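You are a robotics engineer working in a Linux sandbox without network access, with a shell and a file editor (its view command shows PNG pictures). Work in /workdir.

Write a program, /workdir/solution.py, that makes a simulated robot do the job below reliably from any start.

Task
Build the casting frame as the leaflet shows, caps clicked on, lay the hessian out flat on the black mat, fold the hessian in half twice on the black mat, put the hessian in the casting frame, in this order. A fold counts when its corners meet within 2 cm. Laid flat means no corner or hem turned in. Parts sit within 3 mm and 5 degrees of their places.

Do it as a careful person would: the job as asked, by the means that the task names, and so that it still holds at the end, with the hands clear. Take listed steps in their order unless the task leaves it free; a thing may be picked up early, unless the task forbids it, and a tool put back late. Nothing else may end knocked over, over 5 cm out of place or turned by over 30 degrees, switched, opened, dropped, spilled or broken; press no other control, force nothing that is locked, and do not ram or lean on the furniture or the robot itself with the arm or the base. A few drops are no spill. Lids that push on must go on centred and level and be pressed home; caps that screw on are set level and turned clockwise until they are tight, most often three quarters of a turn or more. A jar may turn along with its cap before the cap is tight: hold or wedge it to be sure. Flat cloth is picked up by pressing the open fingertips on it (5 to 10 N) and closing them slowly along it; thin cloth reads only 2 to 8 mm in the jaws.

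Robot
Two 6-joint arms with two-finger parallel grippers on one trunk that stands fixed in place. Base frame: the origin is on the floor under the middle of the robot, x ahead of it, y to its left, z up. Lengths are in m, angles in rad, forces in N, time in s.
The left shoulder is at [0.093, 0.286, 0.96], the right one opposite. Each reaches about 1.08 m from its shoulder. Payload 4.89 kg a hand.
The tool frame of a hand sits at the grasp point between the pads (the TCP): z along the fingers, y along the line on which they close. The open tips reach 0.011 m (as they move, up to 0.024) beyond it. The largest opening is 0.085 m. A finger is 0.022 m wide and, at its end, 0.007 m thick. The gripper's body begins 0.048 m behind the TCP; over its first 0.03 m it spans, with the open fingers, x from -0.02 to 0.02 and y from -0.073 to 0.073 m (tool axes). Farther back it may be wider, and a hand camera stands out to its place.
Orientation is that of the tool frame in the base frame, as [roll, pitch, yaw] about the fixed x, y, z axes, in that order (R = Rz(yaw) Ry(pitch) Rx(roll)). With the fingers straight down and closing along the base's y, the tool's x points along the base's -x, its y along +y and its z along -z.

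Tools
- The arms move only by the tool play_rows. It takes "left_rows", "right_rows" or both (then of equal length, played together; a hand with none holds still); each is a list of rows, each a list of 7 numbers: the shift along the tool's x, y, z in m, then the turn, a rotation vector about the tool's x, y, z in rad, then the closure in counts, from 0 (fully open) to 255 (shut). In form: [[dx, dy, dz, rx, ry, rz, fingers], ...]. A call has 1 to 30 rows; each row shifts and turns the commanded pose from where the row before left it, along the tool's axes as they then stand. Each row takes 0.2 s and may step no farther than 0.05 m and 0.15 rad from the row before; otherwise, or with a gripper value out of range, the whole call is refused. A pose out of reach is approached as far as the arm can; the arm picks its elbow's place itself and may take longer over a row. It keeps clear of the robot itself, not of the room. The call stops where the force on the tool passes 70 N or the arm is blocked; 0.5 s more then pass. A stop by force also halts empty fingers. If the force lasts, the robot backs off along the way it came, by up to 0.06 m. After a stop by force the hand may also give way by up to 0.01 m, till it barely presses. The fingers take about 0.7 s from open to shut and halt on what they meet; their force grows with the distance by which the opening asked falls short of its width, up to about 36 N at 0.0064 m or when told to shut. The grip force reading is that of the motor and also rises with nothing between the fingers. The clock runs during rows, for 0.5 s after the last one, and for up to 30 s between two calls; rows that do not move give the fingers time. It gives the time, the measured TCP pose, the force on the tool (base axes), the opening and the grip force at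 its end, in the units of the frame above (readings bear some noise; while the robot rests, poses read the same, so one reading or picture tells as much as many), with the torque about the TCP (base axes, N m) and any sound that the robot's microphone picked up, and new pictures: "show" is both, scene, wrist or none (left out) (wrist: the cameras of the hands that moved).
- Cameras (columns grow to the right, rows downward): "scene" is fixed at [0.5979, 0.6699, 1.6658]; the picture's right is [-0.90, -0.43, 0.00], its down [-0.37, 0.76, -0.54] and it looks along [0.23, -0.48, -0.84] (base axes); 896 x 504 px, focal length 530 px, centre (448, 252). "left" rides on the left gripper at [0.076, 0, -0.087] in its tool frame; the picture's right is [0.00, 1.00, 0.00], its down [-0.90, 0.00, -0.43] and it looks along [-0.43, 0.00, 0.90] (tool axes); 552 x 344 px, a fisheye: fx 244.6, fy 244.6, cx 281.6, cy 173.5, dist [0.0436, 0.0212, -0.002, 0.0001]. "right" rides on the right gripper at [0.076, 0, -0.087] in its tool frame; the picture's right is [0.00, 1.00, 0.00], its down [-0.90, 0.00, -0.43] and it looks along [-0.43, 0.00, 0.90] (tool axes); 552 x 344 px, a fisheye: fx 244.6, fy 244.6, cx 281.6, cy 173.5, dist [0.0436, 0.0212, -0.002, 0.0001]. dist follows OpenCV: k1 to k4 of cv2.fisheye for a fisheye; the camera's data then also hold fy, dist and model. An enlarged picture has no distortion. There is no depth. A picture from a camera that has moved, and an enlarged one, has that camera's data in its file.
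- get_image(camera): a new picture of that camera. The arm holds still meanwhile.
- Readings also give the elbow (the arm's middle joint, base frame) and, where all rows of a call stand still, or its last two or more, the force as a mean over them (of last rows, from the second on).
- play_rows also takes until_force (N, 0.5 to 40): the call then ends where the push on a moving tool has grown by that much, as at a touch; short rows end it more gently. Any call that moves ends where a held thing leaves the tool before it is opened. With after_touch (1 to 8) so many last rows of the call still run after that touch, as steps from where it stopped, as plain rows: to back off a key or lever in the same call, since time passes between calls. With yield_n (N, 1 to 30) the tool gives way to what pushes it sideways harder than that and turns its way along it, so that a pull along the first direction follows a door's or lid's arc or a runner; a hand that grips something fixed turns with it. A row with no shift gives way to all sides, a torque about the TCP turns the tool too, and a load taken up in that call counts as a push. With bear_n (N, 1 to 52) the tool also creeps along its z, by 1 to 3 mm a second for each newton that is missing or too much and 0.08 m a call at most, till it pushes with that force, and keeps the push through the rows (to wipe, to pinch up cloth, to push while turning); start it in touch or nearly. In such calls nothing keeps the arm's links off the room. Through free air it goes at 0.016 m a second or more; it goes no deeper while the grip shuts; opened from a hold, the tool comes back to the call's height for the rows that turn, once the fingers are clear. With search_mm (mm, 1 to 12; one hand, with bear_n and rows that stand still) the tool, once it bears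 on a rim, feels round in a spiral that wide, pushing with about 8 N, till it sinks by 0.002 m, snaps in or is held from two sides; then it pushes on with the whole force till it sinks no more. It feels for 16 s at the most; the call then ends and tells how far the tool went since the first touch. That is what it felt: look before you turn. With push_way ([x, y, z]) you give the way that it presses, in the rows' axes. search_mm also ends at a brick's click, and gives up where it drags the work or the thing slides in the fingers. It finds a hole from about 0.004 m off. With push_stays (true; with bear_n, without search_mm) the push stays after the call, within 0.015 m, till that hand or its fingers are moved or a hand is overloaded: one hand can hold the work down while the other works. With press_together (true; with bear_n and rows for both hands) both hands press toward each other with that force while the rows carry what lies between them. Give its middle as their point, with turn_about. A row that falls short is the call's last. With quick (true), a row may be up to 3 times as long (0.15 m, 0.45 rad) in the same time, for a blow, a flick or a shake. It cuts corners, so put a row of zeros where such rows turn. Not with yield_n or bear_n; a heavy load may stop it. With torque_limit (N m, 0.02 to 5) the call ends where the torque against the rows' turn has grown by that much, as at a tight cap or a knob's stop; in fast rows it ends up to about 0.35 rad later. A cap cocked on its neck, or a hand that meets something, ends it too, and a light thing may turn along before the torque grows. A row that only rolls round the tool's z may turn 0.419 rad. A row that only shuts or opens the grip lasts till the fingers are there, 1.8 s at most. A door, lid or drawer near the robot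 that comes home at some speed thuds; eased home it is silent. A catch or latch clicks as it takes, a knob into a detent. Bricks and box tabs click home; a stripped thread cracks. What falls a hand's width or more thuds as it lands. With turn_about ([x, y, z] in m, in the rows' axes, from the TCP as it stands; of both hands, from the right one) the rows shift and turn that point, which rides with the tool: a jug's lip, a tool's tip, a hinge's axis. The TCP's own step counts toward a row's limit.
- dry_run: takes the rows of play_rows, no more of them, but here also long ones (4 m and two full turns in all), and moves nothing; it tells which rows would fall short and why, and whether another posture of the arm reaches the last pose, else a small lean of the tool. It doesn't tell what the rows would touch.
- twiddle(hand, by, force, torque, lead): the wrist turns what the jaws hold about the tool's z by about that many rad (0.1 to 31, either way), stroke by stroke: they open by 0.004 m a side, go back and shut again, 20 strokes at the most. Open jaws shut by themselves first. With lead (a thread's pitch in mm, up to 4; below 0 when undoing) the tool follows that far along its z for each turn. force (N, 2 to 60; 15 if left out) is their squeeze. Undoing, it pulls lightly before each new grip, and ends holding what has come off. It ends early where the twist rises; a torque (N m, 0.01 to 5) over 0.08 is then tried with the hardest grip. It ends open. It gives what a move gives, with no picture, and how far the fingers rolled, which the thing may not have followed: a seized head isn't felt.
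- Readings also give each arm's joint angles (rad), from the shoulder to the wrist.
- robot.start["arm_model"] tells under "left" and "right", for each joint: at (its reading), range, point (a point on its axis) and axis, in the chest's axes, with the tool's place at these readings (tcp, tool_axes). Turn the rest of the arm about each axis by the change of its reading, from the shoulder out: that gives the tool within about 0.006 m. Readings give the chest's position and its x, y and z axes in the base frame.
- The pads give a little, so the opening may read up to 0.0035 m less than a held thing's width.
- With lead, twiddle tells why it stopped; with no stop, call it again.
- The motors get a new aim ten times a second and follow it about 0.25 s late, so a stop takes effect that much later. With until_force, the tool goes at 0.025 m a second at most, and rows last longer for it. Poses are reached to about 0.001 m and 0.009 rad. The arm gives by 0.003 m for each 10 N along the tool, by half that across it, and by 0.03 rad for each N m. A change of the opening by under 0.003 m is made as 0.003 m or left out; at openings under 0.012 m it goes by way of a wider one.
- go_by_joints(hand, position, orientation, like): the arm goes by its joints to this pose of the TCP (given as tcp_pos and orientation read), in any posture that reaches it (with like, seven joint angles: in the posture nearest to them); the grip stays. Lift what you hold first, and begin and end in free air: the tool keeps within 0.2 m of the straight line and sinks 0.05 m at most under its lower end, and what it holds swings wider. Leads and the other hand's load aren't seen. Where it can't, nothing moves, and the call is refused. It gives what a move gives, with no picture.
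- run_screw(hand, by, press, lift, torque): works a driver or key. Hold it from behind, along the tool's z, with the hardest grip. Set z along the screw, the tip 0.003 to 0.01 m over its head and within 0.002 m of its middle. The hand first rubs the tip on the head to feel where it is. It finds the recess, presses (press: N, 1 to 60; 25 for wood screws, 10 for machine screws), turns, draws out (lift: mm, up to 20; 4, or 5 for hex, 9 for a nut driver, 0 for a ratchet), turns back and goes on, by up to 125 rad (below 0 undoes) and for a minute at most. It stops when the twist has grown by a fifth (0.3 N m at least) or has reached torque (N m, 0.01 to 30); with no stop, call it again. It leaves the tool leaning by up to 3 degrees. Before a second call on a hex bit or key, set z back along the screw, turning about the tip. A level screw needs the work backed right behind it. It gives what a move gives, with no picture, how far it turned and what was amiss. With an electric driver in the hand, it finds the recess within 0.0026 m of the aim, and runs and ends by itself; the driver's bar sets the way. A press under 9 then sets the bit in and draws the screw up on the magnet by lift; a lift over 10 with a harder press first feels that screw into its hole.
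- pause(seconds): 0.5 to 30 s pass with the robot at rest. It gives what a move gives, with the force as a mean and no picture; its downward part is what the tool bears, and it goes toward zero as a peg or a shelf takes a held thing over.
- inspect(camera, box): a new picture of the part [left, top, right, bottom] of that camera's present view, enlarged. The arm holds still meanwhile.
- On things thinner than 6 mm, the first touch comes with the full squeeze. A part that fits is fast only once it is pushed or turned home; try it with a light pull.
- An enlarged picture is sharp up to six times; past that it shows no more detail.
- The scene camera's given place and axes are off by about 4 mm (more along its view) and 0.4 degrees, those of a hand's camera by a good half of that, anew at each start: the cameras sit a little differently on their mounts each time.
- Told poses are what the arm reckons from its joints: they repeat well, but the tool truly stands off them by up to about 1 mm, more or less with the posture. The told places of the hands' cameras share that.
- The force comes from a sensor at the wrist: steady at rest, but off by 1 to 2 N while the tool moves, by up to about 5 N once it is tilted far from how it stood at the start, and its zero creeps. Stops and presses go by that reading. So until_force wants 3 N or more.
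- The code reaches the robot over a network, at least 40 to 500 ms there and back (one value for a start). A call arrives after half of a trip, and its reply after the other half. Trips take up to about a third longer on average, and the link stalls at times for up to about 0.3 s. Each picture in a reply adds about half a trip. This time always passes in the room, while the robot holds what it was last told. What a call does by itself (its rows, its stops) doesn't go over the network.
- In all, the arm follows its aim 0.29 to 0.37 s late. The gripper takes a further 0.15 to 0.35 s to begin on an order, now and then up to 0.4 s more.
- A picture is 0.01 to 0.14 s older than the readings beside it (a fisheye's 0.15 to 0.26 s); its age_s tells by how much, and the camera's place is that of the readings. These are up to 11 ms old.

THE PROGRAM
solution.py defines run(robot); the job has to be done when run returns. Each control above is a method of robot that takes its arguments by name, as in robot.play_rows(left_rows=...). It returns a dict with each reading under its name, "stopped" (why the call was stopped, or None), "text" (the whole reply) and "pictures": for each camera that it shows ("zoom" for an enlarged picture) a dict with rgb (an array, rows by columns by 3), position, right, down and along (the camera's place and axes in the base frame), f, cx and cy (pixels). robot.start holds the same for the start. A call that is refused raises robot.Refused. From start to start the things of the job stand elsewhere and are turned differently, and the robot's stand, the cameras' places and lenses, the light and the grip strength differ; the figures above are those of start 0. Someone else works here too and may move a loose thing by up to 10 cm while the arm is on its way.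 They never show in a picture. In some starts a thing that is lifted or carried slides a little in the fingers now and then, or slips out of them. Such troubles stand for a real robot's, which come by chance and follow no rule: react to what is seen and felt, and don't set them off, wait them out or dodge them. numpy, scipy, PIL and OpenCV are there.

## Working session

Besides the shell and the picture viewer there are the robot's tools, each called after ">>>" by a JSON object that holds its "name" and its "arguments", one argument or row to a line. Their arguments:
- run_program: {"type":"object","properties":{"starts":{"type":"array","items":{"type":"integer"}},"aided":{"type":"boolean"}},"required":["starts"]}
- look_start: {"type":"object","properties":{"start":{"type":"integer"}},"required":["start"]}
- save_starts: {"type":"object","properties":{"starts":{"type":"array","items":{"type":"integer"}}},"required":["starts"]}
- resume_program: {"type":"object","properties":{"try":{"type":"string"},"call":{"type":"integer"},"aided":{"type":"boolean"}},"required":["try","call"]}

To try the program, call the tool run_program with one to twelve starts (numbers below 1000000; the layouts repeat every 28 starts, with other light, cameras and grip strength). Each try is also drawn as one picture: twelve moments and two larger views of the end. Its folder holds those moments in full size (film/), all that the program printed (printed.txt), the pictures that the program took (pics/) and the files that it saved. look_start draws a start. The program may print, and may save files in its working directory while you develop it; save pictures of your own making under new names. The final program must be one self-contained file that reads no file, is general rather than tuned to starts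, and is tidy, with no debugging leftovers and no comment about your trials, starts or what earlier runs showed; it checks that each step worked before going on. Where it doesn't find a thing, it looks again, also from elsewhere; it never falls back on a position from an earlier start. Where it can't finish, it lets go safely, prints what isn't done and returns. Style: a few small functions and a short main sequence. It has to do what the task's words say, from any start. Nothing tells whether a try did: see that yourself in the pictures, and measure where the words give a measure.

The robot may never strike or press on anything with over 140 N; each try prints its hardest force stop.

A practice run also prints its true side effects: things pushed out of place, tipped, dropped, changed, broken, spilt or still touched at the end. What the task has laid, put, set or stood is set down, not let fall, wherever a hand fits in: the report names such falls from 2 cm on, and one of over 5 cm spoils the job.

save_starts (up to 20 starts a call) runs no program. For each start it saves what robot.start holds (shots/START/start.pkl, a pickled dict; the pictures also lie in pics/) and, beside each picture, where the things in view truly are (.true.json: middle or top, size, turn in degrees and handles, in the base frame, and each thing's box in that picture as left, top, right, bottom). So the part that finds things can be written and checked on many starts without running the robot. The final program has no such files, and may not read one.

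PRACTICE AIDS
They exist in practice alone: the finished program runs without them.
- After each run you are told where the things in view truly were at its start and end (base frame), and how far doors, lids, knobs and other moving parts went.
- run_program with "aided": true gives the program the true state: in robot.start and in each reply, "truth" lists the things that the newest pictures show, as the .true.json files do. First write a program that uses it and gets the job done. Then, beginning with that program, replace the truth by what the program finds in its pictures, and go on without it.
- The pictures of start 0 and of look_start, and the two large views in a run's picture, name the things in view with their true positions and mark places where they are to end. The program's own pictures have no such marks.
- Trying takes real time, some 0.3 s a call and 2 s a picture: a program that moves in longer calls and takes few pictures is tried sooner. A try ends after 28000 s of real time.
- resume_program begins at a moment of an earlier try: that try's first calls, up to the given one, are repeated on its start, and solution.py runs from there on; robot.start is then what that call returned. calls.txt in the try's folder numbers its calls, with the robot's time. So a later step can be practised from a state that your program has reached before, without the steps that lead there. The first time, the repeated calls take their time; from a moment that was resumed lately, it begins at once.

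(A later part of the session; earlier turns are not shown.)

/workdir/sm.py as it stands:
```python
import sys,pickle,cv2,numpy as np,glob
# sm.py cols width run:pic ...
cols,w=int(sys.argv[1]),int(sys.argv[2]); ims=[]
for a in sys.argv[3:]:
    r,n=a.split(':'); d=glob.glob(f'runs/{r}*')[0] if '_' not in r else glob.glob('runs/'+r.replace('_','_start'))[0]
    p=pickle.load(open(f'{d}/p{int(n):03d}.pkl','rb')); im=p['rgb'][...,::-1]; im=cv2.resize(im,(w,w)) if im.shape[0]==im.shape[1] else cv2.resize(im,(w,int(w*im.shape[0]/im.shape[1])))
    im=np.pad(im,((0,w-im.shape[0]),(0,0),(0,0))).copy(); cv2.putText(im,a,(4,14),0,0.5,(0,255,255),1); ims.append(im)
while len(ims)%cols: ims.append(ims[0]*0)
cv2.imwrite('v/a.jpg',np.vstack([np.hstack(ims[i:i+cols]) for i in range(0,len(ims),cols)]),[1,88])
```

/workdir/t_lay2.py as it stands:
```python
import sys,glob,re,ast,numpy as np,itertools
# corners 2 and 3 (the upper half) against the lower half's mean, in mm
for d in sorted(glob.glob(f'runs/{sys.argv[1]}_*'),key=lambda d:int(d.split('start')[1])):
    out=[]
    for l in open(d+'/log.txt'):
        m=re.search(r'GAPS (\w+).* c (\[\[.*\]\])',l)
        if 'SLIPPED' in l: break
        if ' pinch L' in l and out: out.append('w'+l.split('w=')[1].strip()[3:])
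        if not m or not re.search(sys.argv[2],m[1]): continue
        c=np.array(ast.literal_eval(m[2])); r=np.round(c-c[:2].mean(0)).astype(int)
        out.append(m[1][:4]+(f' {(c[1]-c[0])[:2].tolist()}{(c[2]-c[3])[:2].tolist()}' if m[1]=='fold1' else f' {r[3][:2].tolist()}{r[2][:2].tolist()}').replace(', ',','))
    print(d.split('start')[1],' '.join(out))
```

```bash
cd /workdir; python3 t_lay2.py 123 'fold2|pinched|released|gripped|frame' | cut -c1-260; grep -v "thread" runs/123_start125/log.txt | tail -48 | cut -c1-250
```

```text
120 fold [9,8][4,9] w064 pinc [10,7][3,8] rele [-9,0][-12,-12] grip [-4,2][-8,-11] fram [4,2][0,-10]
121 fold [-4,13][-8,11] w043 pinc [-2,14][-26,26] rele [-15,-2][-33,-36]
122 fold [6,11][-2,13] w047 pinc [8,10][2,12] rele [-10,1][-12,-4] grip [-10,2][-12,-4] fram [3,4][2,-2]
123 fold [4,8][-2,8] w047 pinc [8,8][2,8] rele [-7,2][-8,-4] grip [-6,2][-7,-4] fram [2,3][2,-3]
124 fold [2,8][-5,-20] w048 pinc [6,10][1,-18] rele [-8,0][19,-10] grip [-14,0][9,-8] fram [-3,0][21,-4]
125 
126 fold [2,8][-5,11] w052 pinc [8,9][2,12] rele [-7,2][-10,-4] grip [-6,2][-10,-4] fram [6,4][4,-2]
127 fold [4,6][1,6] w053 pinc [8,6][6,5] rele [-4,2][-6,-2] grip [-4,2][-4,-2] fram [4,3][4,-2]
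[286 p46 365s] home L[0.6612 0.3199 0.7944][-90.2   0.2  -0. ] F[5.9, 1.2, -0.9] T[-0.05, -0.08, 0.1] w=0.0179 [  0.6609   0.3198   0.7946 -90.0072]
[290 p46 370s] down L[0.6612 0.2414 0.8175][-90.1   0.2   0.1] F[0.3, 0.4, 0.7] T[-0.06, 0.0, 0.01] w=0.0 [  0.6608   0.2413   0.8161 -90.0072]
[293 p46 373s] down L[0.661  0.3675 0.8175][-89.8  -0.2  -0.1] F[0.3, 0.4, 0.9] T[-0.07, 0.09, 0.0] w=0.0 [  0.6609   0.3673   0.8161 -90.0072]
[294 p46 374s] pressed home [1.3552 1.3552] [([0.661, 0.305, 0.776], 0), ([1.031, 0.048, 0.758], 0)]
[299 p48 383s] closer [  1.0301   0.0467 -90.2014]
[306 p48 390s] gripped L[1.0233 0.1068 0.7795][-90.4  27.9  -0.2] F[-0.5, 0.2, 4.0] T[0.01, -0.07, 0.0] w=0.0179
[309 p49 394s] in hand [-17.5537  -0.2873  -1.2866] [0.1619 0.1009 0.     1.1454 0.     0.4954] 0.0179 [([0.661, 0.305, 0.776], 0), ([0.877, 0.304, 0.846], 1)]
[316 p49 403s] caught
[319 p49 408s] caught
[321 p49 413s] caught
[326 p49 420s] caught
[329 p49 425s] caught
[331 p49 429s] caught
[335 p49 433s] caught low
[342 p49 440s] caught low
[347 p49 445s] caught low
[352 p49 450s] caught low
[357 p49 455s] caught low
[362 p49 460s] caught low
[369 p49 467s] caught low
[377 p49 475s] caught low
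[383 p49 482s] caught low
[385 p49 484s] home L[0.8796 0.3432 0.8088][-92.6   0.1  -0. ] F[-3.4, -3.1, 2.6] T[-0.36, -0.01, 0.02] w=0.0179 [  0.8769   0.3467   0.7946 -90.0072]
[389 p49 489s] down L[0.8815 0.2471 0.8573][-90.    1.4   0.6] F[-0.4, 0.7, 4.4] T[-0.11, 0.04, -0.01] w=0.0 [  0.8768   0.2413   0.8161 -90.0072]
[390 p49 493s] jiggled L[0.8819 0.2474 0.8571][-90.    1.5   0.6] F[-0.4, 3.4, 7.2] T[-0.05, 0.0, -0.02] w=0.0
[391 p49 494s] down L[0.8824 0.2467 0.8573][-90.    1.2   0.3] F[-0.6, 0.1, 1.5] T[-0.07, -0.07, -0.01] w=0.0 [  0.8768   0.2413   0.8161 -90.0072]
[392 p49 497s] jiggled L[0.8816 0.249  0.8563][-89.9   0.8   0.6] F[0.3, 2.8, 5.7] T[-0.04, 0.01, -0.02] w=0.0
[393 p49 498s] down L[0.8821 0.249  0.8563][-89.8   0.8   0.4] F[-0.2, 1.5, 1.1] T[-0.06, -0.03, 0.0] w=0.0 [  0.8768   0.2413   0.8161 -90.0072]
[394 p49 503s] jiggled L[0.8819 0.2497 0.8561][-90.1   0.7   0.4] F[0.3, 3.3, 5.7] T[0.02, 0.08, -0.02] w=0.0
[395 p49 504s] down L[0.882  0.2493 0.8563][-90.    0.6   0.3] F[-0.2, 1.9, 1.1] T[-0.07, -0.04, -0.01] w=0.0 [  0.8768   0.2413   0.8161 -90.0072]
[396 p49 507s] jiggled L[0.8831 0.2507 0.8558][-89.9   0.5   0.4] F[1.1, 6.3, 6.1] T[-0.02, 0.01, 0.03] w=0.0
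[397 p49 509s] down L[0.883  0.2497 0.8563][-89.8   0.5   0.3] F[0.2, 2.2, 3.6] T[-0.11, -0.02, -0.02] w=0.0 [  0.8768   0.2413   0.8161 -90.0072]
[399 p49 511s] down L[0.8781 0.3676 0.8162][-90.4   0.4  -0.1] F[0.2, 1.2, 2.5] T[-0.07, 0.0, 0.01] w=0.0 [  0.8769   0.3673   0.8161 -90.0072]
[400 p49 512s] pressed home [40.1552  0.0552] [([0.661, 0.305, 0.776], 0), ([0.882, 0.275, 0.802], 19)]
[402 p49 514s] down L[0.8809 0.2485 0.8565][-89.7   0.7   0.7] F[-0.4, 1.6, 3.2] T[-0.07, 0.01, -0.02] w=0.0 [  0.8768   0.2413   0.8161 -90.0072]
[403 p49 517s] jiggled L[0.8814 0.2489 0.8563][-89.7   0.8   0.6] F[-1.0, 2.5, 6.9] T[-0.12, -0.03, -0.01] w=0.0
[404 p49 518s] down L[0.8815 0.2487 0.8564][-89.6   0.5   0.4] F[-0.5, 1.9, 2.5] T[-0.03, -0.04, 0.01] w=0.0 [  0.8768   0.2413   0.8161 -90.0072]
[405 p49 522s] jiggled L[0.881  0.2493 0.8561][-89.6   0.6   0.4] F[-0.4, 3.1, 5.4] T[-0.1, 0.02, -0.02] w=0.0
[406 p49 523s] down L[0.8813 0.249  0.8563][-89.7   0.8   0.3] F[-0.2, 2.3, 2.5] T[-0.11, -0.01, -0.03] w=0.0 [  0.8768   0.2413   0.8161 -90.0072]
[407 p49 526s] jiggled L[0.8821 0.2507 0.8554][-89.7   0.4   0.3] F[-0.5, 4.2, 5.8] T[0.05, -0.01, -0.01] w=0.0
[408 p49 527s] down L[0.8818 0.2507 0.8554][-89.9   0.5   0.3] F[0.1, 2.7, 2.6] T[0.0, 0.02, -0.01] w=0.0 [  0.8768   0.2413   0.8161 -90.0072]
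[409 p49 531s] jiggled L[0.8821 0.2515 0.8551][-89.8   0.1   0.4] F[0.4, 5.6, 5.1] T[0.04, -0.02, 0.0] w=0.0
[410 p49 533s] down L[0.8826 0.2514 0.8552][-89.7   0.4   0.4] F[0.7, 2.0, 1.9] T[0.02, 0.05, -0.02] w=0.0 [  0.8768   0.2413   0.8161 -90.0072]
[412 p49 535s] down L[0.8773 0.3664 0.8036][-90.2   0.1  -0. ] F[0.0, 0.3, 0.5] T[-0.03, 0.01, 0.0] w=0.0 [  0.8769   0.3673   0.8161 -90.0072]
[413 p49 536s] pressed home [ 39.0552 -12.5448] [([0.661, 0.305, 0.776], 0), ([0.943, 0.254, 0.759], 179)]
[415 p49 539s] down L[0.8771 0.2412 0.8037][-90.1   0.1  -0. ] F[-0.1, 0.2, 0.3] T[-0.03, -0.02, 0.0] w=0.0 [  0.8768   0.2413   0.8161 -90.0072]
[418 p49 542s] down L[0.877  0.3672 0.8036][-89.7  -0.    0.3] F[0.0, 0.4, 0.1] T[-0.06, 0.0, 0.01] w=0.0 [  0.8769   0.3673   0.8161 -90.0072]
[419 p49 542s] pressed home [-12.4448 -12.5448] [([0.661, 0.305, 0.776], 0), ([0.943, 0.254, 0.759], 179)]
```

```bash
cd /workdir; grep -n "GAPS flat" -A45 runs/123_start121/log.txt | cut -c1-230 | grep -v "survey\|oblong"; echo;  grep -n "GAPS flat" -A55 runs/123_start124/log.txt | cut -c1-230 | grep -v "survey\|oblong"
```

```text
182:[378 p37 613s] GAPS flat  c [[909, 90, 743], [916, -166, 743], [642, -174, 747], [630, 80, 743]] 1.0000 0.7480
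183-[385 p37 645s] pinch L[ 0.6618 -0.0451  0.7678][1.7 0.3 0.3] F[-0.1, -0.4, 1.4] T[0.03, -0.05, 0.01] w=0.0029 R[ 0.8854 -0.038   0.767 ][1.7 0.2 0.1] F[0.9, 1.5, 2.5] T[-0.02, -0.18, -0.01] w=0.0023
186-[395 p38 688s] GAPS fold1 01:3 23:8 c [[847, 25, 745], [845, 24, 743], [578, 30, 727], [572, 31, 733]] 0.5300 0.7510
187-[398 p38 701s] faces L[0.5608 0.0228 0.7504][-98.4  66.8 -15.3] F[1.7, 0.5, 2.1] T[0.04, 0.4, -0.04] w=0.0023 R[ 0.56   -0.0823  0.7515][98.  66.8 15.3] F[-0.5, 2.1, -1.5] T[-0.04, -0.19, -0.24] w=0.0029
188-[407 p39 742s] excess -0.0060
189-[407 p39 742s] GAPS even 01:3 02:23 03:17 12:24 13:19 23:9 c [[846, 26, 745], [845, 24, 743], [830, 37, 758], [838, 38, 754]] 0.2900 0.7590
190-[413 p40 757s] excess -0.0032
191-[413 p40 757s] GAPS even 01:3 02:20 03:15 12:22 13:18 23:7 c [[846, 26, 745], [845, 24, 743], [835, 37, 758], [841, 38, 754]] 0.2800 0.7580
192-[419 p41 771s] excess -0.0011
193-[419 p41 771s] GAPS even 01:3 02:19 03:15 12:22 13:18 23:7 c [[846, 26, 745], [845, 24, 743], [837, 38, 758], [843, 39, 753]] 0.2800 0.7590
196-[425 p42 784s] pressed L[ 0.7248 -0.0192  0.7578][3.9 0.1 0.3] F[-3.3, 1.2, 11.7] T[0.2, 0.04, 0.01] w=0.0861
197-[426 p42 787s] GAPS fold2 01:3 02:18 03:15 12:20 13:18 23:6 c [[846, 26, 745], [845, 24, 743], [837, 36, 758], [842, 38, 754]] 0.2800 0.7580
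200-[436 p43 813s] pinch L[ 0.729  -0.03    0.7691][-87.9  18.2   1. ] F[-0.9, 1.1, 0.8] T[-0.17, 0.0, -0.03] w=0.0043
201-[437 p44 814s] GAPS pinched 01:4 02:37 03:16 12:38 13:19 23:26 c [[848, 27, 745], [845, 24, 743], [820, 51, 754], [844, 39, 755]] 0.2600 0.7800
202-[439 p45 840s] GAPS dragged 01:3 02:51 03:17 12:50 13:19 23:42 c [[581, -100, 740], [583, -103, 739], [547, -138, 738], [568, -104, 751]] 0.2600 0.7770
204-[444 p46 856s] GAPS released 01:4 02:49 03:17 12:48 13:19 23:41 c [[581, -100, 740], [583, -103, 738], [549, -137, 731], [567, -104, 749]] 0.2900 0.7610
205-[447 p47 863s] excess 0.0011
206-[447 p47 863s] GAPS even 01:4 02:49 03:17 12:48 13:19 23:41 c [[581, -100, 740], [583, -103, 738], [549, -137, 731], [567, -104, 749]] 0.2900 0.7610
209-[451 p48 870s] SLIPPED  File "/workdir/core.py", line 1393, in fold_into_frame    return put_in_frame(rig, mat, slide_to_edge(rig, mat, packet), frame)                                  ~~~~~~~~~~~~~^^^^^^^^^^^^^^^^^^  File "/w

180:[395 p41 614s] GAPS flat  c [[894, 54, 743], [897, -201, 743], [629, -190, 744], [616, 39, 743]] 0.9800 0.7560
181-[401 p41 643s]    * {'stopped': 'stopped in row 16 (left hand): the held thing left the tool; the commanded pose is now the measured one'}
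182-[403 p41 651s] pinch L[ 0.6492 -0.0865  0.7671][ 2.3 -0.   0.1] F[0.0, 0.0, 2.3] T[0.04, 0.01, 0.02] w=0.0024 R[ 0.8693 -0.0784  0.7675][2.3 0.4 0.3] F[0.5, 0.6, 2.2] T[0.04, 0.09, -0.02] w=0.0024
185-[413 p42 694s] GAPS fold1 01:5 23:31 c [[847, 22, 744], [844, 18, 743], [576, -3, 743], [582, 27, 735]] 0.5000 0.7590
186-[416 p42 716s] faces L[0.5618 0.0141 0.7507][-98.2  67.1 -15.4] F[1.0, -4.9, -3.4] T[0.04, -0.45, 0.61] w=0.0041 R[ 0.562  -0.09    0.7518][98.1 67.  15.2] F[-0.1, 1.9, 3.5] T[-0.14, -0.08, -0.31] w=0.0027
187-[425 p43 756s] excess -0.0027
188-[425 p43 756s] GAPS even 01:3 02:21 03:13 12:18 13:15 23:28 c [[839, 24, 744], [837, 21, 743], [834, 4, 750], [840, 31, 755]] 0.2700 0.7620
191-[431 p44 768s] pressed L[ 0.7232 -0.0278  0.7571][ 4.  -0.   0.6] F[-3.0, 2.6, 12.1] T[0.2, 0.1, 0.07] w=0.0864
192-[432 p44 771s]    * {'stopped': 'stopped in row 2 (left hand): the held thing left the tool; the commanded pose is now the measured one'}
193-[432 p44 771s] GAPS fold2 01:3 02:22 03:13 12:19 13:15 23:29 c [[839, 24, 744], [837, 21, 743], [833, 3, 748], [840, 31, 755]] 0.2700 0.7620
196-[442 p45 801s] pinch L[ 0.7283 -0.0392  0.7684][-86.9  18.    1.1] F[-1.3, -1.3, -0.6] T[0.14, -0.17, 0.07] w=0.0048
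197-[443 p46 802s] GAPS pinched 01:6 02:19 03:13 12:17 13:18 23:28 c [[844, 25, 744], [838, 22, 743], [842, 6, 748], [847, 33, 755]] 0.2500 0.7660
198-[445 p47 830s] GAPS dragged 01:4 02:23 03:13 12:20 13:15 23:28 c [[580, -109, 741], [582, -113, 740], [600, -120, 747], [573, -112, 752]] 0.2500 0.7620
200-[450 p48 841s] GAPS released 01:5 02:24 03:12 12:21 13:15 23:28 c [[580, -112, 741], [582, -117, 739], [600, -124, 748], [573, -115, 751]] 0.2700 0.7600
201-[453 p49 847s] excess -0.0014
202-[453 p49 847s] GAPS even 01:5 02:24 03:12 12:21 13:15 23:28 c [[580, -112, 741], [582, -117, 739], [600, -124, 748], [573, -115, 751]] 0.2700 0.7600
205-[460 p50 865s] faces L[ 0.56   -0.1678  0.7448][-91.9  85.   -3. ] F[1.5, -5.8, -2.7] T[-0.04, -0.42, 0.79] w=0.0044
206-[461 p51 867s] GAPS gripped 01:4 02:15 03:14 12:12 13:16 23:24 c [[574, -114, 739], [576, -118, 738], [584, -124, 746], [561, -116, 745]] 0.2600 0.7590
207-[464 p52 941s] GAPS hang 01:4 02:23 03:29 12:22 13:29 23:22 c [[831, 367, 967], [832, 363, 966], [853, 363, 959], [857, 367, 981]] 0.0700 0.9810
208-[466 p53 970s] GAPS down 01:3 02:22 03:32 12:22 13:31 23:23 c [[711, 363, 775], [711, 360, 777], [733, 362, 779], [729, 365, 802]] 0.2500 0.8020
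210-[470 p54 986s] GAPS frame 01:4 02:23 03:10 12:20 13:12 23:25 c [[702, 368, 764], [704, 365, 762], [724, 362, 767], [700, 367, 774]] 0.2700 0.7800
```

```bash
cd /workdir; grep -n "bare 0" -A32 runs/123_start124/log.txt | cut -c1-250 | head -40; python3 sm.py 4 480 123_125:49 123_121:42 123_121:43 123_121:46 123_124:39 123_124:40 123_124:41 123_124:42
```

```text
159:[342 p33 436s] bare 0
160-[344 p34 439s] survey [ 0.7731 -0.0235] [([[0.764, 0.093, 0.743], [0.796, -0.004, 0.743], [0.867, -0.114, 0.743], [0.679, -0.031, 0.743]], 0.35, 0.798)]
161-[344 p34 439s] oblong [[ 0.7091 -0.0242] [ 0.7222 -0.1082] [ 0.8508 -0.1525] [ 0.8086  0.1201]] [0.1556 0.1805] 1.1858 0.0178 0.0984
162-[346 p35 440s] pairs [(array([ 0.68, -0.03]), array([ 0.87, -0.11]), np.float64(0.037)), (array([0.77, 0.09]), array([ 0.87, -0.11]), np.float64(0.095)), (array([0.83, 0.09]), array([ 0.68, -0.03]), np.float64(0.118))]
163-[346 p35 440s] corners [(array([ 0.866, -0.114]), np.float64(0.0015)), (array([ 0.68 , -0.033]), np.float64(0.0025)), (array([0.765, 0.092]), np.float64(0.0043)), (array([ 0.804, -0.158]), np.float64(0.0102)), (array([0.833, 0.089]), np.float64(0
164-[346 p35 440s] GAPS lay  c [[764, 93, 743], [796, -4, 743], [867, -114, 743], [679, -31, 743]] 0.3500 0.7980
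165-[352 p35 458s] pinch R[ 0.8269 -0.1185  0.7673][96.4 -1.4 -0.3] F[2.8, 0.2, 2.9] T[-0.02, 0.09, 0.01] w=0.0041
166-[357 p35 491s] pinch L[ 0.7239 -0.0406  0.7672][-100.2    0.3    0.1] F[-1.1, -0.2, -0.5] T[0.03, -0.09, 0.05] w=0.002
167-[359 p35 513s] taut 0.2054 R[ 0.7735 -0.1572  1.0726][-44.9  -0.1   0.1] F[0.7, 2.9, 0.1] T[0.02, 0.1, -0.01] w=0.0037 L[0.7745 0.0542 1.0706][-134.9   -0.    -0.1] F[0.1, -2.7, -0.6] T[-0.05, -0.02, 0.08] w=0.002
168-[373 p37 570s] survey [ 0.7602 -0.0805] [([[0.896, 0.054, 0.743], [0.894, -0.197, 0.743], [0.639, -0.188, 0.746], [0.622, 0.036, 0.743]], 0.96, 0.756)]
169-[373 p37 570s] oblong [[ 0.6187  0.0381] [ 0.6304 -0.2141] [ 0.8999 -0.2   ] [ 0.8968  0.0542]] [0.2742 0.2533] 0.9929 0.0115 0.0018
170-[375 p37 578s] press L[0.638  0.0243 0.7669][-90.    0.    0.2] F[-1.4, 0.7, 4.2] T[0.0, -0.1, 0.02] w=0.0 R[ 0.6475 -0.197   0.7681][90.  -0.1 -0.1] F[-0.6, -0.1, 5.3] T[-0.03, 0.03, 0.0] w=0.0
171-[376 p37 581s] drawn L[0.6358 0.0251 0.767 ][-90.    0.3   0. ] F[2.1, -1.5, 4.2] T[0.01, -0.19, 0.01] w=0.0 R[ 0.6446 -0.1989  0.7681][90.   0.1  0.1] F[3.1, 1.8, 4.7] T[0.02, 0.03, -0.01] w=0.0
172-[384 p39 591s] survey [ 0.7585 -0.0797] [([[0.895, 0.053, 0.743], [0.892, -0.198, 0.743], [0.629, -0.193, 0.743], [0.619, 0.036, 0.743]], 0.96, 0.753)]
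173-[384 p39 591s] skew 0.0126 0.0028
174-[384 p39 591s] oblong [[ 0.618   0.0381] [ 0.6277 -0.2102] [ 0.8964 -0.2025] [ 0.8977  0.053 ]] [0.2744 0.252 ] 0.9964 0.0050 0.0020
175-[386 p39 598s] press L[0.6388 0.0222 0.7671][-90.1   0.2  -0. ] F[-1.1, 0.5, 5.8] T[0.04, -0.01, 0.05] w=0.0 R[ 0.8776 -0.1851  0.7674][89.9 -0.2  0.2] F[-0.5, 1.1, 4.4] T[-0.16, 0.02, 0.0] w=0.0
176-[387 p39 603s] drawn L[0.6332 0.0271 0.7672][-90.1   0.5  -0.2] F[2.6, -3.4, 4.5] T[0.04, -0.1, 0.03] w=0.0 R[ 0.8844 -0.1906  0.7672][90.  -0.3  0.3] F[-2.4, 2.6, 5.1] T[-0.1, 0.11, 0.0] w=0.0
177-[395 p41 614s] survey [ 0.757 -0.08 ] [([[0.894, 0.054, 0.743], [0.897, -0.201, 0.743], [0.629, -0.19, 0.744], [0.616, 0.039, 0.743]], 0.98, 0.756)]
178-[395 p41 614s] skew 0.0005 -0.0093
179-[395 p41 614s] oblong [[ 0.6137  0.0398] [ 0.6274 -0.2148] [ 0.8996 -0.2061] [ 0.8934  0.053 ]] [0.2762 0.2571] 0.9954 0.0098 0.0031
180-[395 p41 614s] GAPS flat  c [[894, 54, 743], [897, -201, 743], [629, -190, 744], [616, 39, 743]] 0.9800 0.7560
181-[401 p41 643s]    * {'stopped': 'stopped in row 16 (left hand): the held thing left the tool; the commanded pose is now the measured one'}
182-[403 p41 651s] pinch L[ 0.6492 -0.0865  0.7671][ 2.3 -0.   0.1] F[0.0, 0.0, 2.3] T[0.04, 0.01, 0.02] w=0.0024 R[ 0.8693 -0.0784  0.7675][2.3 0.4 0.3] F[0.5, 0.6, 2.2] T[0.04, 0.09, -0.02] w=0.0024
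183-[413 p42 694s] survey [ 0.7081 -0.0401] [([[0.847, 0.022, 0.744], [0.844, 0.018, 0.743], [0.576, -0.003, 0.743], [0.582, 0.027, 0.735]], 0.5, 0.759)]
184-[413 p42 694s] oblong [[ 0.5743  0.0278] [ 0.5658 -0.1031] [ 0.8453 -0.1078] [ 0.8465  0.022 ]] [0.2759 0.1305] 0.9847 0.0205 0.0019
185-[413 p42 694s] GAPS fold1 01:5 23:31 c [[847, 22, 744], [844, 18, 743], [576, -3, 743], [582, 27, 735]] 0.5000 0.7590
186-[416 p42 716s] faces L[0.5618 0.0141 0.7507][-98.2  67.1 -15.4] F[1.0, -4.9, -3.4] T[0.04, -0.45, 0.61] w=0.0041 R[ 0.562  -0.09    0.7518][98.1 67.  15.2] F[-0.1, 1.9, 3.5] T[-0.14, -0.08, -0.31] w=0.0027
187-[425 p43 756s] excess -0.0027
188-[425 p43 756s] GAPS even 01:3 02:21 03:13 12:18 13:15 23:28 c [[839, 24, 744], [837, 21, 743], [834, 4, 750], [840, 31, 755]] 0.2700 0.7620
189-[428 p44 759s] survey [ 0.7778 -0.038 ] [([[0.839, 0.024, 0.744], [0.837, 0.021, 0.743], [0.834, 0.004, 0.75], [0.84, 0.031, 0.755]], 0.27, 0.762)]
190-[428 p44 759s] oblong [[ 0.701   0.0256] [ 0.7099 -0.1063] [ 0.853  -0.1063] [ 0.8456  0.0324]] [0.1439 0.1355] 0.9932 0.0113 0.0060
191-[431 p44 768s] pressed L[ 0.7232 -0.0278  0.7571][ 4.  -0.   0.6] F[-3.0, 2.6, 12.1] T[0.2, 0.1, 0.07] w=0.0864
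```

View /workdir/v/a.jpg

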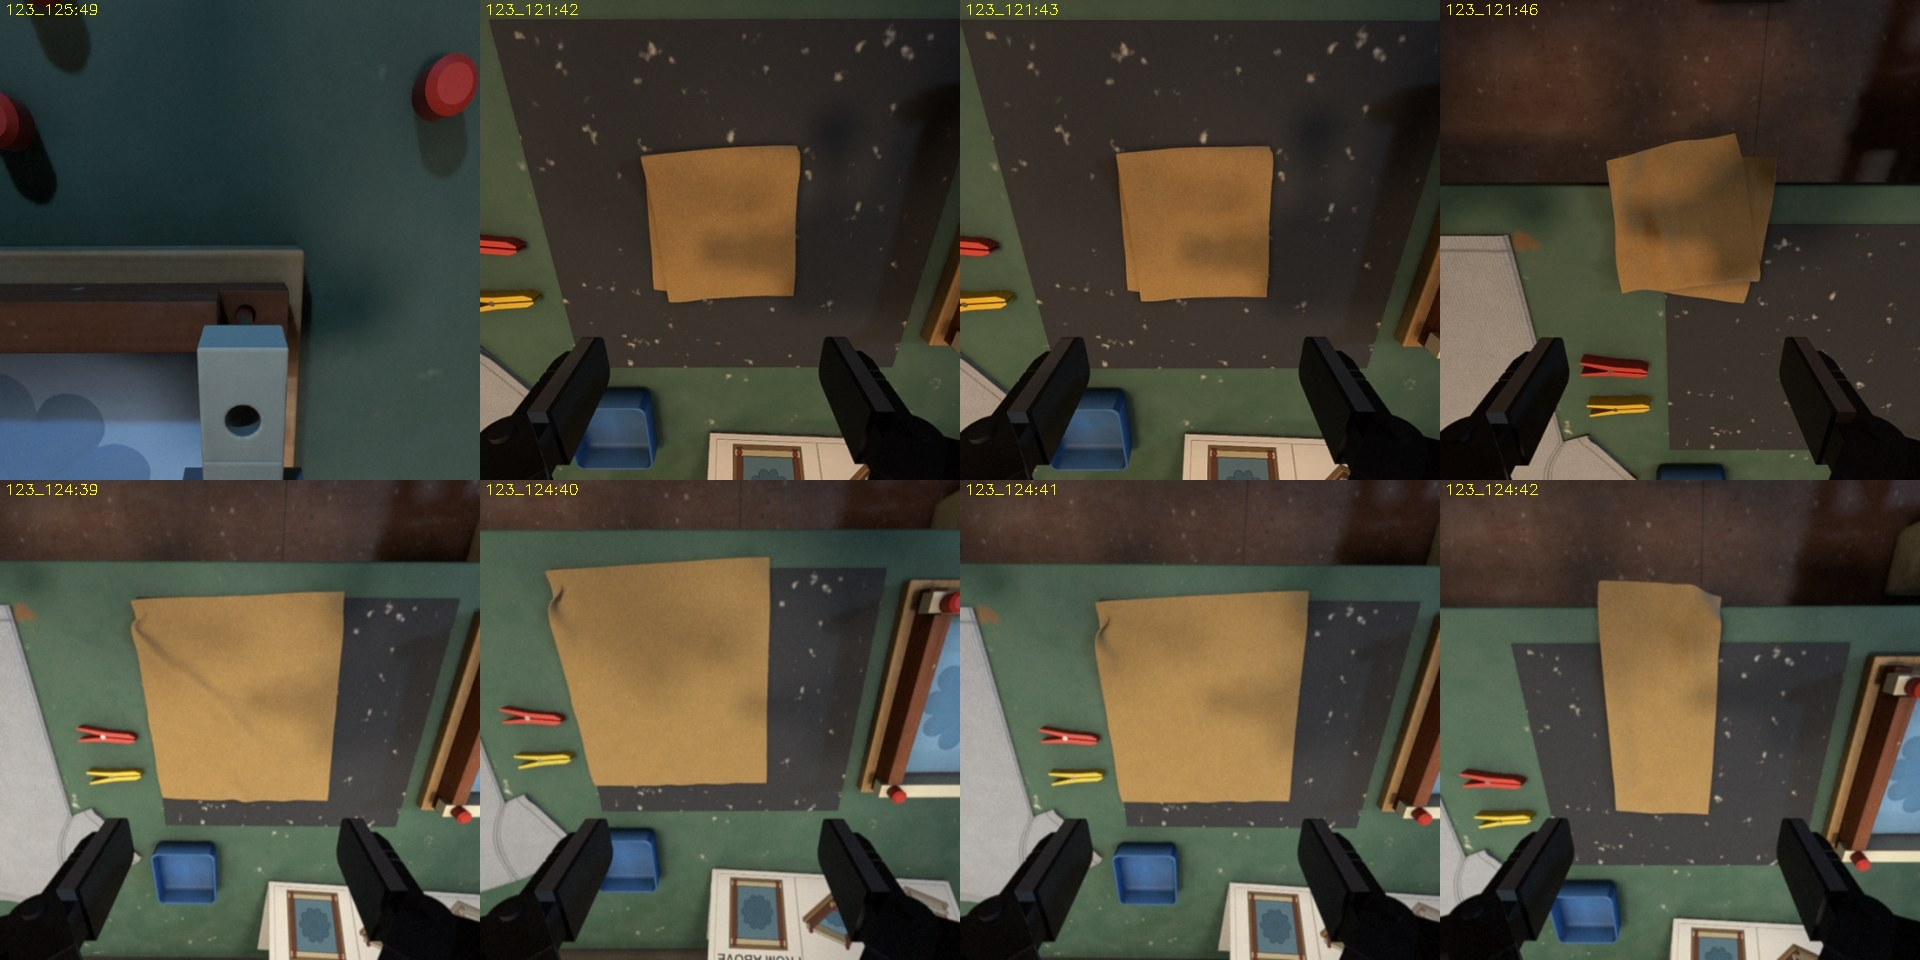

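```bash
cd /workdir; cat src/b_see.py; grep -h "in hand" runs/123_*/log.txt runs/093_*/log.txt | cut -c1-130
```

```text
# ---------------------------------------------------------------- finding the frame's parts

# hole: from the middle; tongue: below the top; redness and darkest: against the base's wood; contrast: against the table
Fence = namedtuple('Fence', 'name length hole tongue redness darkest contrast')
LONG = Fence('long fence', 0.248, 0.108, 0.018, (0.13, 0.55), -3, 0.2)
SHORT = Fence('short fence', 0.218, 0.093, 0.0, (-0.36, -0.07), -0.75, 0.4)
THICK, TALL, TONGUE = 0.018, 0.036, 0.026           # a fence's section, and the length of a tongue
CAP = 0.018                                         # a cap's width and height
INLAY = np.array([0.097, 0.082])                    # half the size of the blue inlay
INLAY_TOP, BASE_TOP, PIN_TOP = 0.019, 0.018, 0.066  # above the table
Frame = namedtuple('Frame', 'centre yaw table wood')    # wood: the shades of the base's rim


def inlay_outline(picture, z):
    """The outline of the blue patch that has the inlay's size, or None."""
    rgb = cv2.GaussianBlur(picture['rgb'].astype(np.float32), (0, 0), 0.9)
    for outline in blobs(rgb[..., 2] > rgb[..., 0], 3000) + blobs(shades(picture)[..., 1] > 0.12, 3000):
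        size = sorted(cv2.minAreaRect(np.float32(on_plane(picture, outline, z)[:, :2]))[1], reverse=True)
        if np.abs(size / (2 * INLAY) - 1).max() < 0.2:
            return outline[::max(1, len(outline) // 200)]
    return None


def inlay_guess(picture, outline, z):
    centre, size, yaw = cv2.minAreaRect(np.float32(on_plane(picture, outline, z)[:, :2]))
    return np.array([*centre, z, nearest(yaw + 90 * (size[1] > size[0]), 0)])


def fit_inlay(views, guess):
    """From (picture, outline) pairs: the inlay's x, y, z and yaw, the error of the camera's mount, the misfit."""
    def misfit(p):
        local = [(on_plane(remounted(picture, p[4:]), outline, p[2]) - p[:3]) @ spin(p[3]) for picture, outline in views]
        return 1000 * np.r_[(np.abs(np.vstack(local)[:, :2]) - INLAY).max(1), p[4:7], 0.6 * p[7:]]
    best = least_squares(misfit, np.r_[guess, np.zeros(6)], loss='soft_l1', x_scale=np.r_[[1e-3] * 3, 0.1, [1e-3] * 6])
    return best.x[:4], best.x[4:], np.percentile(np.abs(best.fun), 80) / 1000


def rim_shades(pictures, inlay):
    """The shades of the bare wood round the inlay."""
    rim = [[(side * (INLAY[0] + 0.012), y, 0) for y in np.linspace(-0.06, 0.06, 9)] for side in (1, -1)]
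    points = inlay[:3] + np.array(rim) @ spin(inlay[3]).T
    return np.nanmedian([sample(picture, shades(picture), points) for picture in pictures], (0, 1, 2))


def standing_edges(kind, gap):
    """For each edge of a fence's top, points just inside and just outside it; the origin is the top's middle."""
    run, edges = np.linspace(-1, 1, 24), []
    for sign in (1, -1):
        ring = np.array([*heading(172 * run), 0 * run]).T
        edges += [[np.c_[run * (kind.length / 2 - TONGUE), 0 * run + sign * (THICK / 2 + d), 0 * run] for d in (-gap, gap)],
                  [np.c_[0 * run + sign * (kind.length / 2 + d), run * 0.006, 0 * run - kind.tongue] for d in (-gap, gap)],
                  [ring * (0.0037 - d) + (sign * kind.hole, 0, -kind.tongue) for d in (-gap, gap)]]
    return np.array(edges)


def fallen_edges(kind, gap):
    """The same for a fence on its side, its top toward -y: the sides, the tongues' ends and the shoulders."""
    run, edges = np.linspace(-1, 1, 24), []
    tongues = TALL / 4 if kind.tongue else -TALL / 4
    for sign in (1, -1):
        edges += [[np.c_[run * (kind.length / 2 - TONGUE), 0 * run + sign * (TALL / 2 + d), 0 * run] for d in (-gap, gap)]]
        edges += [[np.c_[0 * run + sign * (end + d), y + run * 0.006, 0 * run] for d in (-gap, gap)]
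                  for end, y in ((kind.length / 2, tongues), (kind.length / 2 - TONGUE, -tongues))]
    return np.array(edges)


def edge_steps(picture, image, edges, origins, turns):
    """For fences at several places: the image's mean step from outside to inside across each edge."""
    points = origins[:, None] + edges.reshape(-1, 3) @ turns.swapaxes(1, 2)
    values = sample(picture, image, points).reshape(len(points), *edges.shape)
    return np.nan_to_num(values[:, :, 0] - values[:, :, 1]).mean(2)


def fit_fence(picture, kind, middle, turn, spread, edges=standing_edges):
    """Lays a fence on the picture's edges, starting from its upper face's middle and its axes.

    Gives the shift (m) and the turn (degrees) in those axes, which spread limits, and the steps in
    colour across the three pairs of edges.
    """
    def steps(moves, gap):
        turns = turn @ Rotation.from_rotvec(moves[:, 3:], degrees=True).as_matrix()
        return edge_steps(picture, image, edges(kind, gap), middle + moves[:, :3] @ turn.T, turns)
    image, random = shades(picture), np.random.default_rng(0)
    pixel = np.linalg.norm(middle - picture['position']) / picture['f']
    trials = random.uniform(-1, 1, (3000, 6)) * spread
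    for gap in np.geomspace(0.0025, max(0.0004, 0.8 * pixel), 9):
        elite = trials[np.argsort(-np.sqrt(np.linalg.norm(steps(trials, gap), axis=-1)) @ np.tile([2, 1, 1], 2))[:40]]
        trials = elite[random.integers(20, size=500)] + 0.6 * np.subtract(*elite[random.integers(40, size=(2, 500))])
    best = np.median(elite, 0)
    return best, steps(best[None], 0.002)[0].reshape(2, 3, 3).swapaxes(0, 1)


def fit_level(picture, kind, middle, yaw, spread, edges):
    """x, y and yaw of a level fence whose upper face's middle is near a point, and the steps across its edges."""
    move, steps = fit_fence(picture, kind, middle, spin(yaw), (*spread[:2], 0, 0, 0, spread[2]), edges)
    return np.array([*(middle + spin(yaw) @ move[:3])[:2], yaw + move[5]]), steps


def strips(mask, grid, length, beyond, beside, least):
    """Middles and yaws of the mask's strips of a length; what goes on beyond or beside one counts against it."""
    def kernel(yaw):
        along, across, _ = np.abs(plane_grid((0, 0), 0.15, 0, grid[1, 0, 0] - grid[0, 0, 0]) @ spin(yaw)).transpose(2, 0, 1)
        parts = ((1, (across < 0.007) & (along < length / 2)),
                 (-beyond, (across < 0.007) & (np.abs(along - length / 2 - 0.016) < 0.009)),
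                 (-beside, (np.abs(across - 0.034) < 0.004) & (along < length / 2)))
        return np.float32(sum(weight * part / part.sum() for weight, part in parts))
    yaws = np.arange(-150, 30, 2.0)
    scores = np.array([cv2.filter2D(np.float32(mask), -1, kernel(yaw)) for yaw in yaws])
    while scores.max() > least:
        turn, row, column = np.unravel_index(scores.argmax(), scores.shape)
        note('strip', scores.max(), grid[row, column], yaws[turn]) if beside else 0
        along, across, _ = np.abs((grid - grid[row, column]) @ spin(yaws[turn])).transpose(2, 0, 1)
        scores[:, (along < 0.15) & (across < 0.017 + beside * 0.02)] = 0
        yield grid[row, column], yaws[turn]


def fence_shades(picture, frame, z):
    """A level grid of points in view, and their redness and light against the base's wood."""
    grid = plane_grid(on_plane(picture, (276, 250), z), 0.42, z, 0.002)
    redness, _, light = cv2.split(np.nan_to_num(sample(picture, shades(picture), grid) - frame.wood, nan=-5))
    return grid, redness, light


def see_fences(picture, kind, frame):
    """x, y and yaw of the fences of a kind that stand on the table."""
    grid, redness, light = fence_shades(picture, frame, frame.table + TALL)
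    ridge = cv2.morphologyEx(light, cv2.MORPH_TOPHAT, disc(15)) > kind.contrast
    found = []
    for middle, yaw in strips(ridge & (redness > kind.redness[0]) & (redness < kind.redness[1]), grid, kind.length, 0.25, 0, 0.55):
        fence, steps = fit_level(picture, kind, middle, yaw, (0.022, 0.006, 3), standing_edges)
        sides, ends, holes = steps[..., 2]
        if min(sides.min(), ends.max(), holes.max()) > 0.22:
            found.append(fence)
    return found


def see_strays(picture, kind, frame):
    """x, y and yaw of what has the colour and the length of a kind of fence, however it lies; the likeliest first."""
    grid, redness, light = fence_shades(picture, frame, frame.table + (THICK + TALL) / 2)
    mask = (redness > kind.redness[0]) * (redness < kind.redness[1]) * np.clip(light - kind.darkest, 0, 1)
    found = []
    for middle, yaw in strips(mask, grid, kind.length - 0.01, 0.6, 0.5, 0.73):
        along, across, _ = np.abs((grid - middle) @ spin(yaw)).transpose(2, 0, 1)
        dx, dy, x, y = cv2.fitLine(np.float32(grid[(mask > 0.7) & (along < 0.085) & (across < 0.028)][:, :2]), cv2.DIST_L2, 0, 0.001, 0.001).ravel()
        found.append(np.array([x, y, nearest(bearing((dx, dy)), yaw)], float))
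    return found


def on_its_side(picture, kind, stray, table):
    """x, y and yaw of a stray fence if it lies flat on its side, or None."""
    def plainness(fit):
        sides, ends, shoulders = fit[1][..., 2]
        return min(sides.max(), *ends, *shoulders)
    best = max((fit_level(picture, kind, np.r_[stray[:2], table + THICK], stray[2] + turn, (0.015, 0.015, 5), fallen_edges)
                for turn in (0, 180)), key=plainness)
    note('on its side', best[0], best[1][..., 2].ravel())
    return best[0] if plainness(best) > 0.25 else None


def see_caps(picture, z):
    """The middles of the red caps, taken to lie at a height."""
    redness = shades(picture)[..., 0]
    found = []
    for outline in blobs(cv2.morphologyEx(np.uint8(redness > 0.72), cv2.MORPH_OPEN, disc(3)), 25):
        pixel, size, _ = cv2.minAreaRect(outline)
        middle = on_plane(picture, pixel, z)
        size = np.array(size) / picture['f'] * ((middle - picture['position']) @ picture['along'])
        if 0.8 * CAP < size.min() and size.max() < 1.9 * CAP and 1 < outline.min() and outline.max() < len(redness) - 2:
            found.append(middle)
    return found
[33 p11 38s] in hand [-1.1979 -0.1297 -5.5108] [0.2828 0.2082 0.     0.989  0.     0.4274] 0.0180 [([0.769, 0.214, 0.85], 0), ([1.
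[96 p14 102s] in hand [-0.7668 -0.3147 -2.2208] [0.3654 0.2329 0.     0.9136 0.     0.471 ] 0.0180 [([0.771, 0.211, 0.776], 0), ([
[158 p17 164s] in hand [ 0.1824 -1.8184 -0.3216] [0.2246 0.4722 0.     1.3106 0.     1.1212] 0.0180 [([0.661, 0.305, 0.848], 1), (
[226 p22 244s] in hand [-0.213  -1.2872 -0.384 ] [0.2755 0.2251 0.     1.1267 0.     1.45  ] 0.0180 [([0.661, 0.305, 0.776], 0), (
[33 p11 49s] in hand [ 0.7911  0.9502 -1.2596] [0.2899 0.1398 0.     1.0037 0.     0.408 ] 0.0180 [([0.772, 0.214, 0.851], 0), ([0
[82 p14 113s] in hand [ 0.9395  1.3895 -0.4622] [0.3365 0.2173 0.     0.9155 0.     0.3468] 0.0180 [([0.77, 0.212, 0.776], 0), ([0
[123 p17 166s] in hand [ 0.103  -0.3935 -1.809 ] [0.2193 0.4266 0.     1.4349 0.     1.257 ] 0.0180 [([0.66, 0.304, 0.85], 1), ([1
[197 p22 272s] in hand [0.8745 1.1069 9.984 ] [0.2005 0.1945 0.     1.0632 0.     1.2291] 0.0180 [([0.661, 0.305, 0.776], 0), ([0.
[33 p11 39s] in hand [-2.7616 -0.6203 -6.5662] [0.296  0.2664 0.     0.9759 0.     0.4213] 0.0179 [([0.769, 0.212, 0.85], 0), ([1.
[97 p14 113s] in hand [-2.7004 -0.4886 -5.9571] [0.3224 0.2494 0.     0.9315 0.     0.6315] 0.0179 [([0.771, 0.211, 0.776], 0), ([
[156 p17 178s] in hand [ 1.7184 -2.4371 11.0866] [0.0994 0.3378 0.     1.0931 0.     0.5221] 0.0179 [([0.661, 0.306, 0.85], 0), ([
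[227 p22 266s] in hand [ 0.0516 -1.3411  0.5644] [0.2121 0.1678 0.     0.8458 0.     1.0034] 0.0179 [([0.661, 0.306, 0.776], 0), (
[33 p11 44s] in hand [-2.7888 -0.6485 -6.1945] [0.3101 0.1653 0.     1.1295 0.     0.5528] 0.0180 [([0.767, 0.213, 0.851], 0), ([1
[89 p14 118s] in hand [-2.3421 -0.0365 -1.6077] [0.3744 0.2401 0.     0.9423 0.     0.5282] 0.0180 [([0.771, 0.211, 0.776], 0), ([
[149 p17 201s] in hand [ 1.     -1.456   2.9498] [0.2205 0.4549 0.     1.3143 0.     1.2759] 0.0180 [([0.662, 0.307, 0.849], 0), (
[202 p20 273s] in hand [-1.0297  0.0477 -5.641 ] [0.4675 0.2845 0.     1.1114 0.     1.4247] 0.0180 [([0.661, 0.306, 0.776], 0), (
[33 p11 44s] in hand [-2.2721 -1.7768 -8.0491] [0.3082 0.1558 0.     1.0096 0.     0.337 ] 0.0180 [([0.77, 0.211, 0.85], 0), ([1.0
[94 p14 117s] in hand [ 0.1258 -0.6291  1.8119] [0.3078 0.2203 0.     0.8872 0.     0.5192] 0.0180 [([0.771, 0.211, 0.776], 0), ([
[146 p17 191s] in hand [-0.1713 -0.7392 -7.9702] [0.2142 0.5109 0.     1.267  0.     1.145 ] 0.0180 [([0.661, 0.303, 0.848], 0), (
[225 p24 298s] in hand [-0.1708 -0.0317  1.6981] [0.1254 0.188  0.     1.0248 0.     1.2526] 0.0180 [([0.661, 0.304, 0.776], 0), (
[33 p11 41s] in hand [-0.975  -0.348  -3.6859] [0.2716 0.1045 0.     1.0027 0.     0.3785] 0.0179 [([0.768, 0.212, 0.85], 0), ([1.
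[201 p43 278s] in hand [-0.8986 -0.5023 -4.4263] [0.2997 0.2364 0.     0.8896 0.     0.5069] 0.0179 [([0.77, 0.211, 0.776], 0), ([
[260 p46 341s] in hand [-1.4539 -0.9121 -3.6485] [0.2525 0.5041 0.     1.2982 0.     1.0407] 0.0179 [([0.66, 0.306, 0.85], 0), ([1
[309 p49 394s] in hand [-17.5537  -0.2873  -1.2866] [0.1619 0.1009 0.     1.1454 0.     0.4954] 0.0179 [([0.661, 0.305, 0.776], 0)
[33 p11 46s] in hand [-2.5305 -0.9824 -7.2962] [0.3092 0.1406 0.     0.983  0.     0.4164] 0.0180 [([0.768, 0.212, 0.851], 0), ([0
[104 p16 138s] in hand [-1.7187 -0.9011 -1.8941] [0.3772 0.2467 0.     0.91   0.     0.5985] 0.0180 [([0.771, 0.211, 0.776], 0), (
[163 p19 216s] in hand [ 1.0568 -0.2349  2.7014] [0.2292 0.4377 0.     1.285  0.     1.5099] 0.0180 [([0.663, 0.306, 0.846], 1), (
[235 p24 309s] in hand [0.4787 0.3699 4.7376] [0.3387 0.2258 0.     1.0382 0.     1.6034] 0.0180 [([0.662, 0.306, 0.776], 0), ([0.
[33 p11 39s] in hand [-1.2259  0.2741 -9.9919] [0.311  0.1422 0.     1.0158 0.     0.5456] 0.0179 [([0.769, 0.213, 0.851], 0), ([1
[74 p14 88s] in hand [ 0.1849  1.0033 -0.6546] [0.1864 0.2304 0.     0.8844 0.     0.4297] 0.0179 [([0.77, 0.212, 0.776], 0), ([0.
[133 p17 153s] in hand [-0.3837 -0.7165 -6.4558] [0.2267 0.5407 0.     1.3022 0.     0.9484] 0.0179 [([0.661, 0.305, 0.85], 1), ([
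[208 p22 244s] in hand [-0.7964 -0.6488  2.7984] [0.1279 0.2156 0.     1.1438 0.     1.6259] 0.0179 [([0.661, 0.306, 0.776], 0), (
[33 p11 50s] in hand [ 0.9797  1.3338 -5.321 ] [0.3054 0.1325 0.     0.9876 0.     0.4712] 0.0180 [([0.772, 0.213, 0.85], 0), ([1.
[99 p14 138s] in hand [-0.2544  1.8295 -5.3602] [0.3579 0.2594 0.     0.879  0.     0.4533] 0.0180 [([0.771, 0.212, 0.776], 0), ([
[145 p17 201s] in hand [1.3662 0.405  4.7829] [0.1994 0.4536 0.     1.2466 0.     1.806 ] 0.0180 [([0.664, 0.305, 0.848], 0), ([1.
[197 p20 272s] in hand [-8.1023  0.1594 15.2349] [0.0817 0.0541 0.     1.1367 0.     1.6898] 0.0180 [([0.661, 0.306, 0.776], 0), (
[259 p25 395s] in hand [0.2884 1.3442 2.9483] [0.3512 0.2221 0.     0.9887 0.     1.369 ] 0.0180 [([0.661, 0.306, 0.776], 0), ([0.
[33 p11 47s] in hand [-0.7274 -0.5438 -8.3896] [0.3046 0.1154 0.     1.01   0.     0.4106] 0.0179 [([0.77, 0.213, 0.849], 0), ([1.
[76 p14 106s] in hand [-0.9696 -0.0571 -9.1659] [0.4034 0.2687 0.     0.8977 0.     0.636 ] 0.0179 [([0.77, 0.212, 0.776], 0), ([0
[142 p17 194s] in hand [ 0.9827 -0.1035  3.6291] [0.1769 0.4052 0.     1.2555 0.     1.7479] 0.0179 [([0.664, 0.305, 0.849], 0), (
[193 p20 258s] in hand [-7.2607 -0.4928 15.0727] [0.0863 0.056  0.     1.0922 0.     1.6018] 0.0179 [([0.661, 0.306, 0.776], 0), (
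[246 p25 363s] in hand [0.1742 0.9698 3.2601] [0.3665 0.2247 0.     1.2302 0.     1.4925] 0.0179 [([0.661, 0.306, 0.776], 0), ([0.
[33 p11 41s] in hand [ 0.9529  1.2062 -2.7521] [0.2802 0.3075 0.     1.0124 0.     0.5966] 0.0180 [([0.772, 0.214, 0.852], 0), ([1
[92 p14 105s] in hand [ 0.9699  1.1857 -4.3978] [0.3143 0.2563 0.     0.977  0.     0.6013] 0.0180 [([0.771, 0.211, 0.776], 0), ([
[153 p17 174s] in hand [-0.7738  0.4629  5.2433] [0.2061 0.4961 0.     1.3695 0.     1.409 ] 0.0180 [([0.662, 0.304, 0.85], 0), ([
[295 p44 413s] in hand [-2.4899  1.0963 -3.5641] [0.4122 0.2816 0.     1.0519 0.     1.3462] 0.0180 [([0.661, 0.304, 0.776], 0), (
[33 p11 43s] in hand [ 1.0725  1.2733 -6.1576] [0.2698 0.1273 0.     0.9667 0.     0.4817] 0.0180 [([0.773, 0.215, 0.851], 0), ([1
[96 p14 120s] in hand [1.4295 1.5814 2.1572] [0.2788 0.1913 0.     0.9526 0.     0.4042] 0.0180 [([0.771, 0.211, 0.776], 0), ([0.7
[156 p17 190s] in hand [ 0.0163 -0.0631 -1.1594] [0.2311 0.4057 0.     1.3027 0.     1.028 ] 0.0180 [([0.662, 0.305, 0.849], 1), (
[222 p22 274s] in hand [ 0.1532 -0.2763 -0.1643] [0.1128 0.1869 0.     1.2091 0.     1.6309] 0.0180 [([0.661, 0.305, 0.776], 0), (
[33 p11 42s] in hand [-2.3144 -0.8945 -4.2802] [0.3025 0.1413 0.     1.0113 0.     0.4027] 0.0182 [([0.769, 0.21, 0.852], 1), ([1.
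[93 p14 105s] in hand [-0.6675 -0.2016  4.7503] [0.3069 0.1993 0.     0.9599 0.     0.5435] 0.0182 [([0.771, 0.211, 0.776], 0), ([
[152 p17 170s] in hand [ 0.3132 -0.4581  4.9397] [0.2122 0.4132 0.     1.1871 0.     1.4444] 0.0182 [([0.663, 0.306, 0.848], 0), (
[219 p22 248s] in hand [-0.5241  0.6191 -2.8467] [0.4267 0.2724 0.     1.0536 0.     1.3133] 0.0182 [([0.661, 0.304, 0.776], 0), (
[33 p11 45s] in hand [-0.2025  0.3323  1.3283] [0.2804 0.152  0.     0.9241 0.     0.4444] 0.0179 [([0.77, 0.212, 0.846], 4), ([1.
[90 p14 108s] in hand [1.5289 1.3555 3.6476] [0.2809 0.1882 0.     0.8962 0.     0.4461] 0.0179 [([0.77, 0.212, 0.776], 0), ([0.77
[150 p17 177s] in hand [ 2.2437 -1.0322 -2.4238] [0.2122 0.4774 0.     1.3368 0.     1.2887] 0.0179 [([0.662, 0.305, 0.84], 5), ([
[203 p22 269s] in hand [-0.9412 -0.9458 -6.2586] [0.2353 0.5717 0.     1.2768 0.     1.2708] 0.0179 [([0.661, 0.306, 0.849], 0), (
[273 p27 365s] in hand [ 0.9452 -0.0943  2.5262] [0.3509 0.2196 0.     1.0866 0.     1.5906] 0.0179 [([0.662, 0.304, 0.776], 0), (
[33 p11 44s] in hand [-1.6043 -0.052  -7.4137] [0.3196 0.1293 0.     1.0462 0.     0.5597] 0.0178 [([0.769, 0.212, 0.85], 0), ([1.
[94 p14 108s] in hand [-1.8267 -0.0619 -0.657 ] [0.3311 0.2551 0.     0.858  0.     0.6434] 0.0178 [([0.771, 0.211, 0.776], 0), ([
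[154 p17 177s] in hand [-0.2768 -1.2027 -5.4447] [0.2238 0.5594 0.     1.2776 0.     1.0216] 0.0178 [([0.66, 0.303, 0.85], 0), ([1
[221 p22 254s] in hand [-0.0185  0.025   6.2333] [0.2304 0.1802 0.     1.1102 0.     1.4667] 0.0178 [([0.661, 0.305, 0.776], 0), (
[33 p11 45s] in hand [-2.5149 -0.4974 -9.2751] [0.2989 0.2509 0.     1.0436 0.     0.4057] 0.0180 [([0.769, 0.212, 0.852], 0), ([0
[72 p14 89s] in hand [-2.6566 -0.1115 -5.2836] [0.3929 0.2443 0.     0.9328 0.     0.5804] 0.0180 [([0.771, 0.212, 0.776], 0), ([0
[132 p17 157s] in hand [ 0.5547 -1.2196  7.1814] [0.1854 0.3638 0.     1.1331 0.     1.3222] 0.0180 [([0.662, 0.306, 0.844], 2), (
[318 p39 422s] in hand [ 0.5585 -0.473  -3.9468] [0.3675 0.2414 0.     0.9621 0.     1.3365] 0.0180 [([0.661, 0.306, 0.776], 0), (
```

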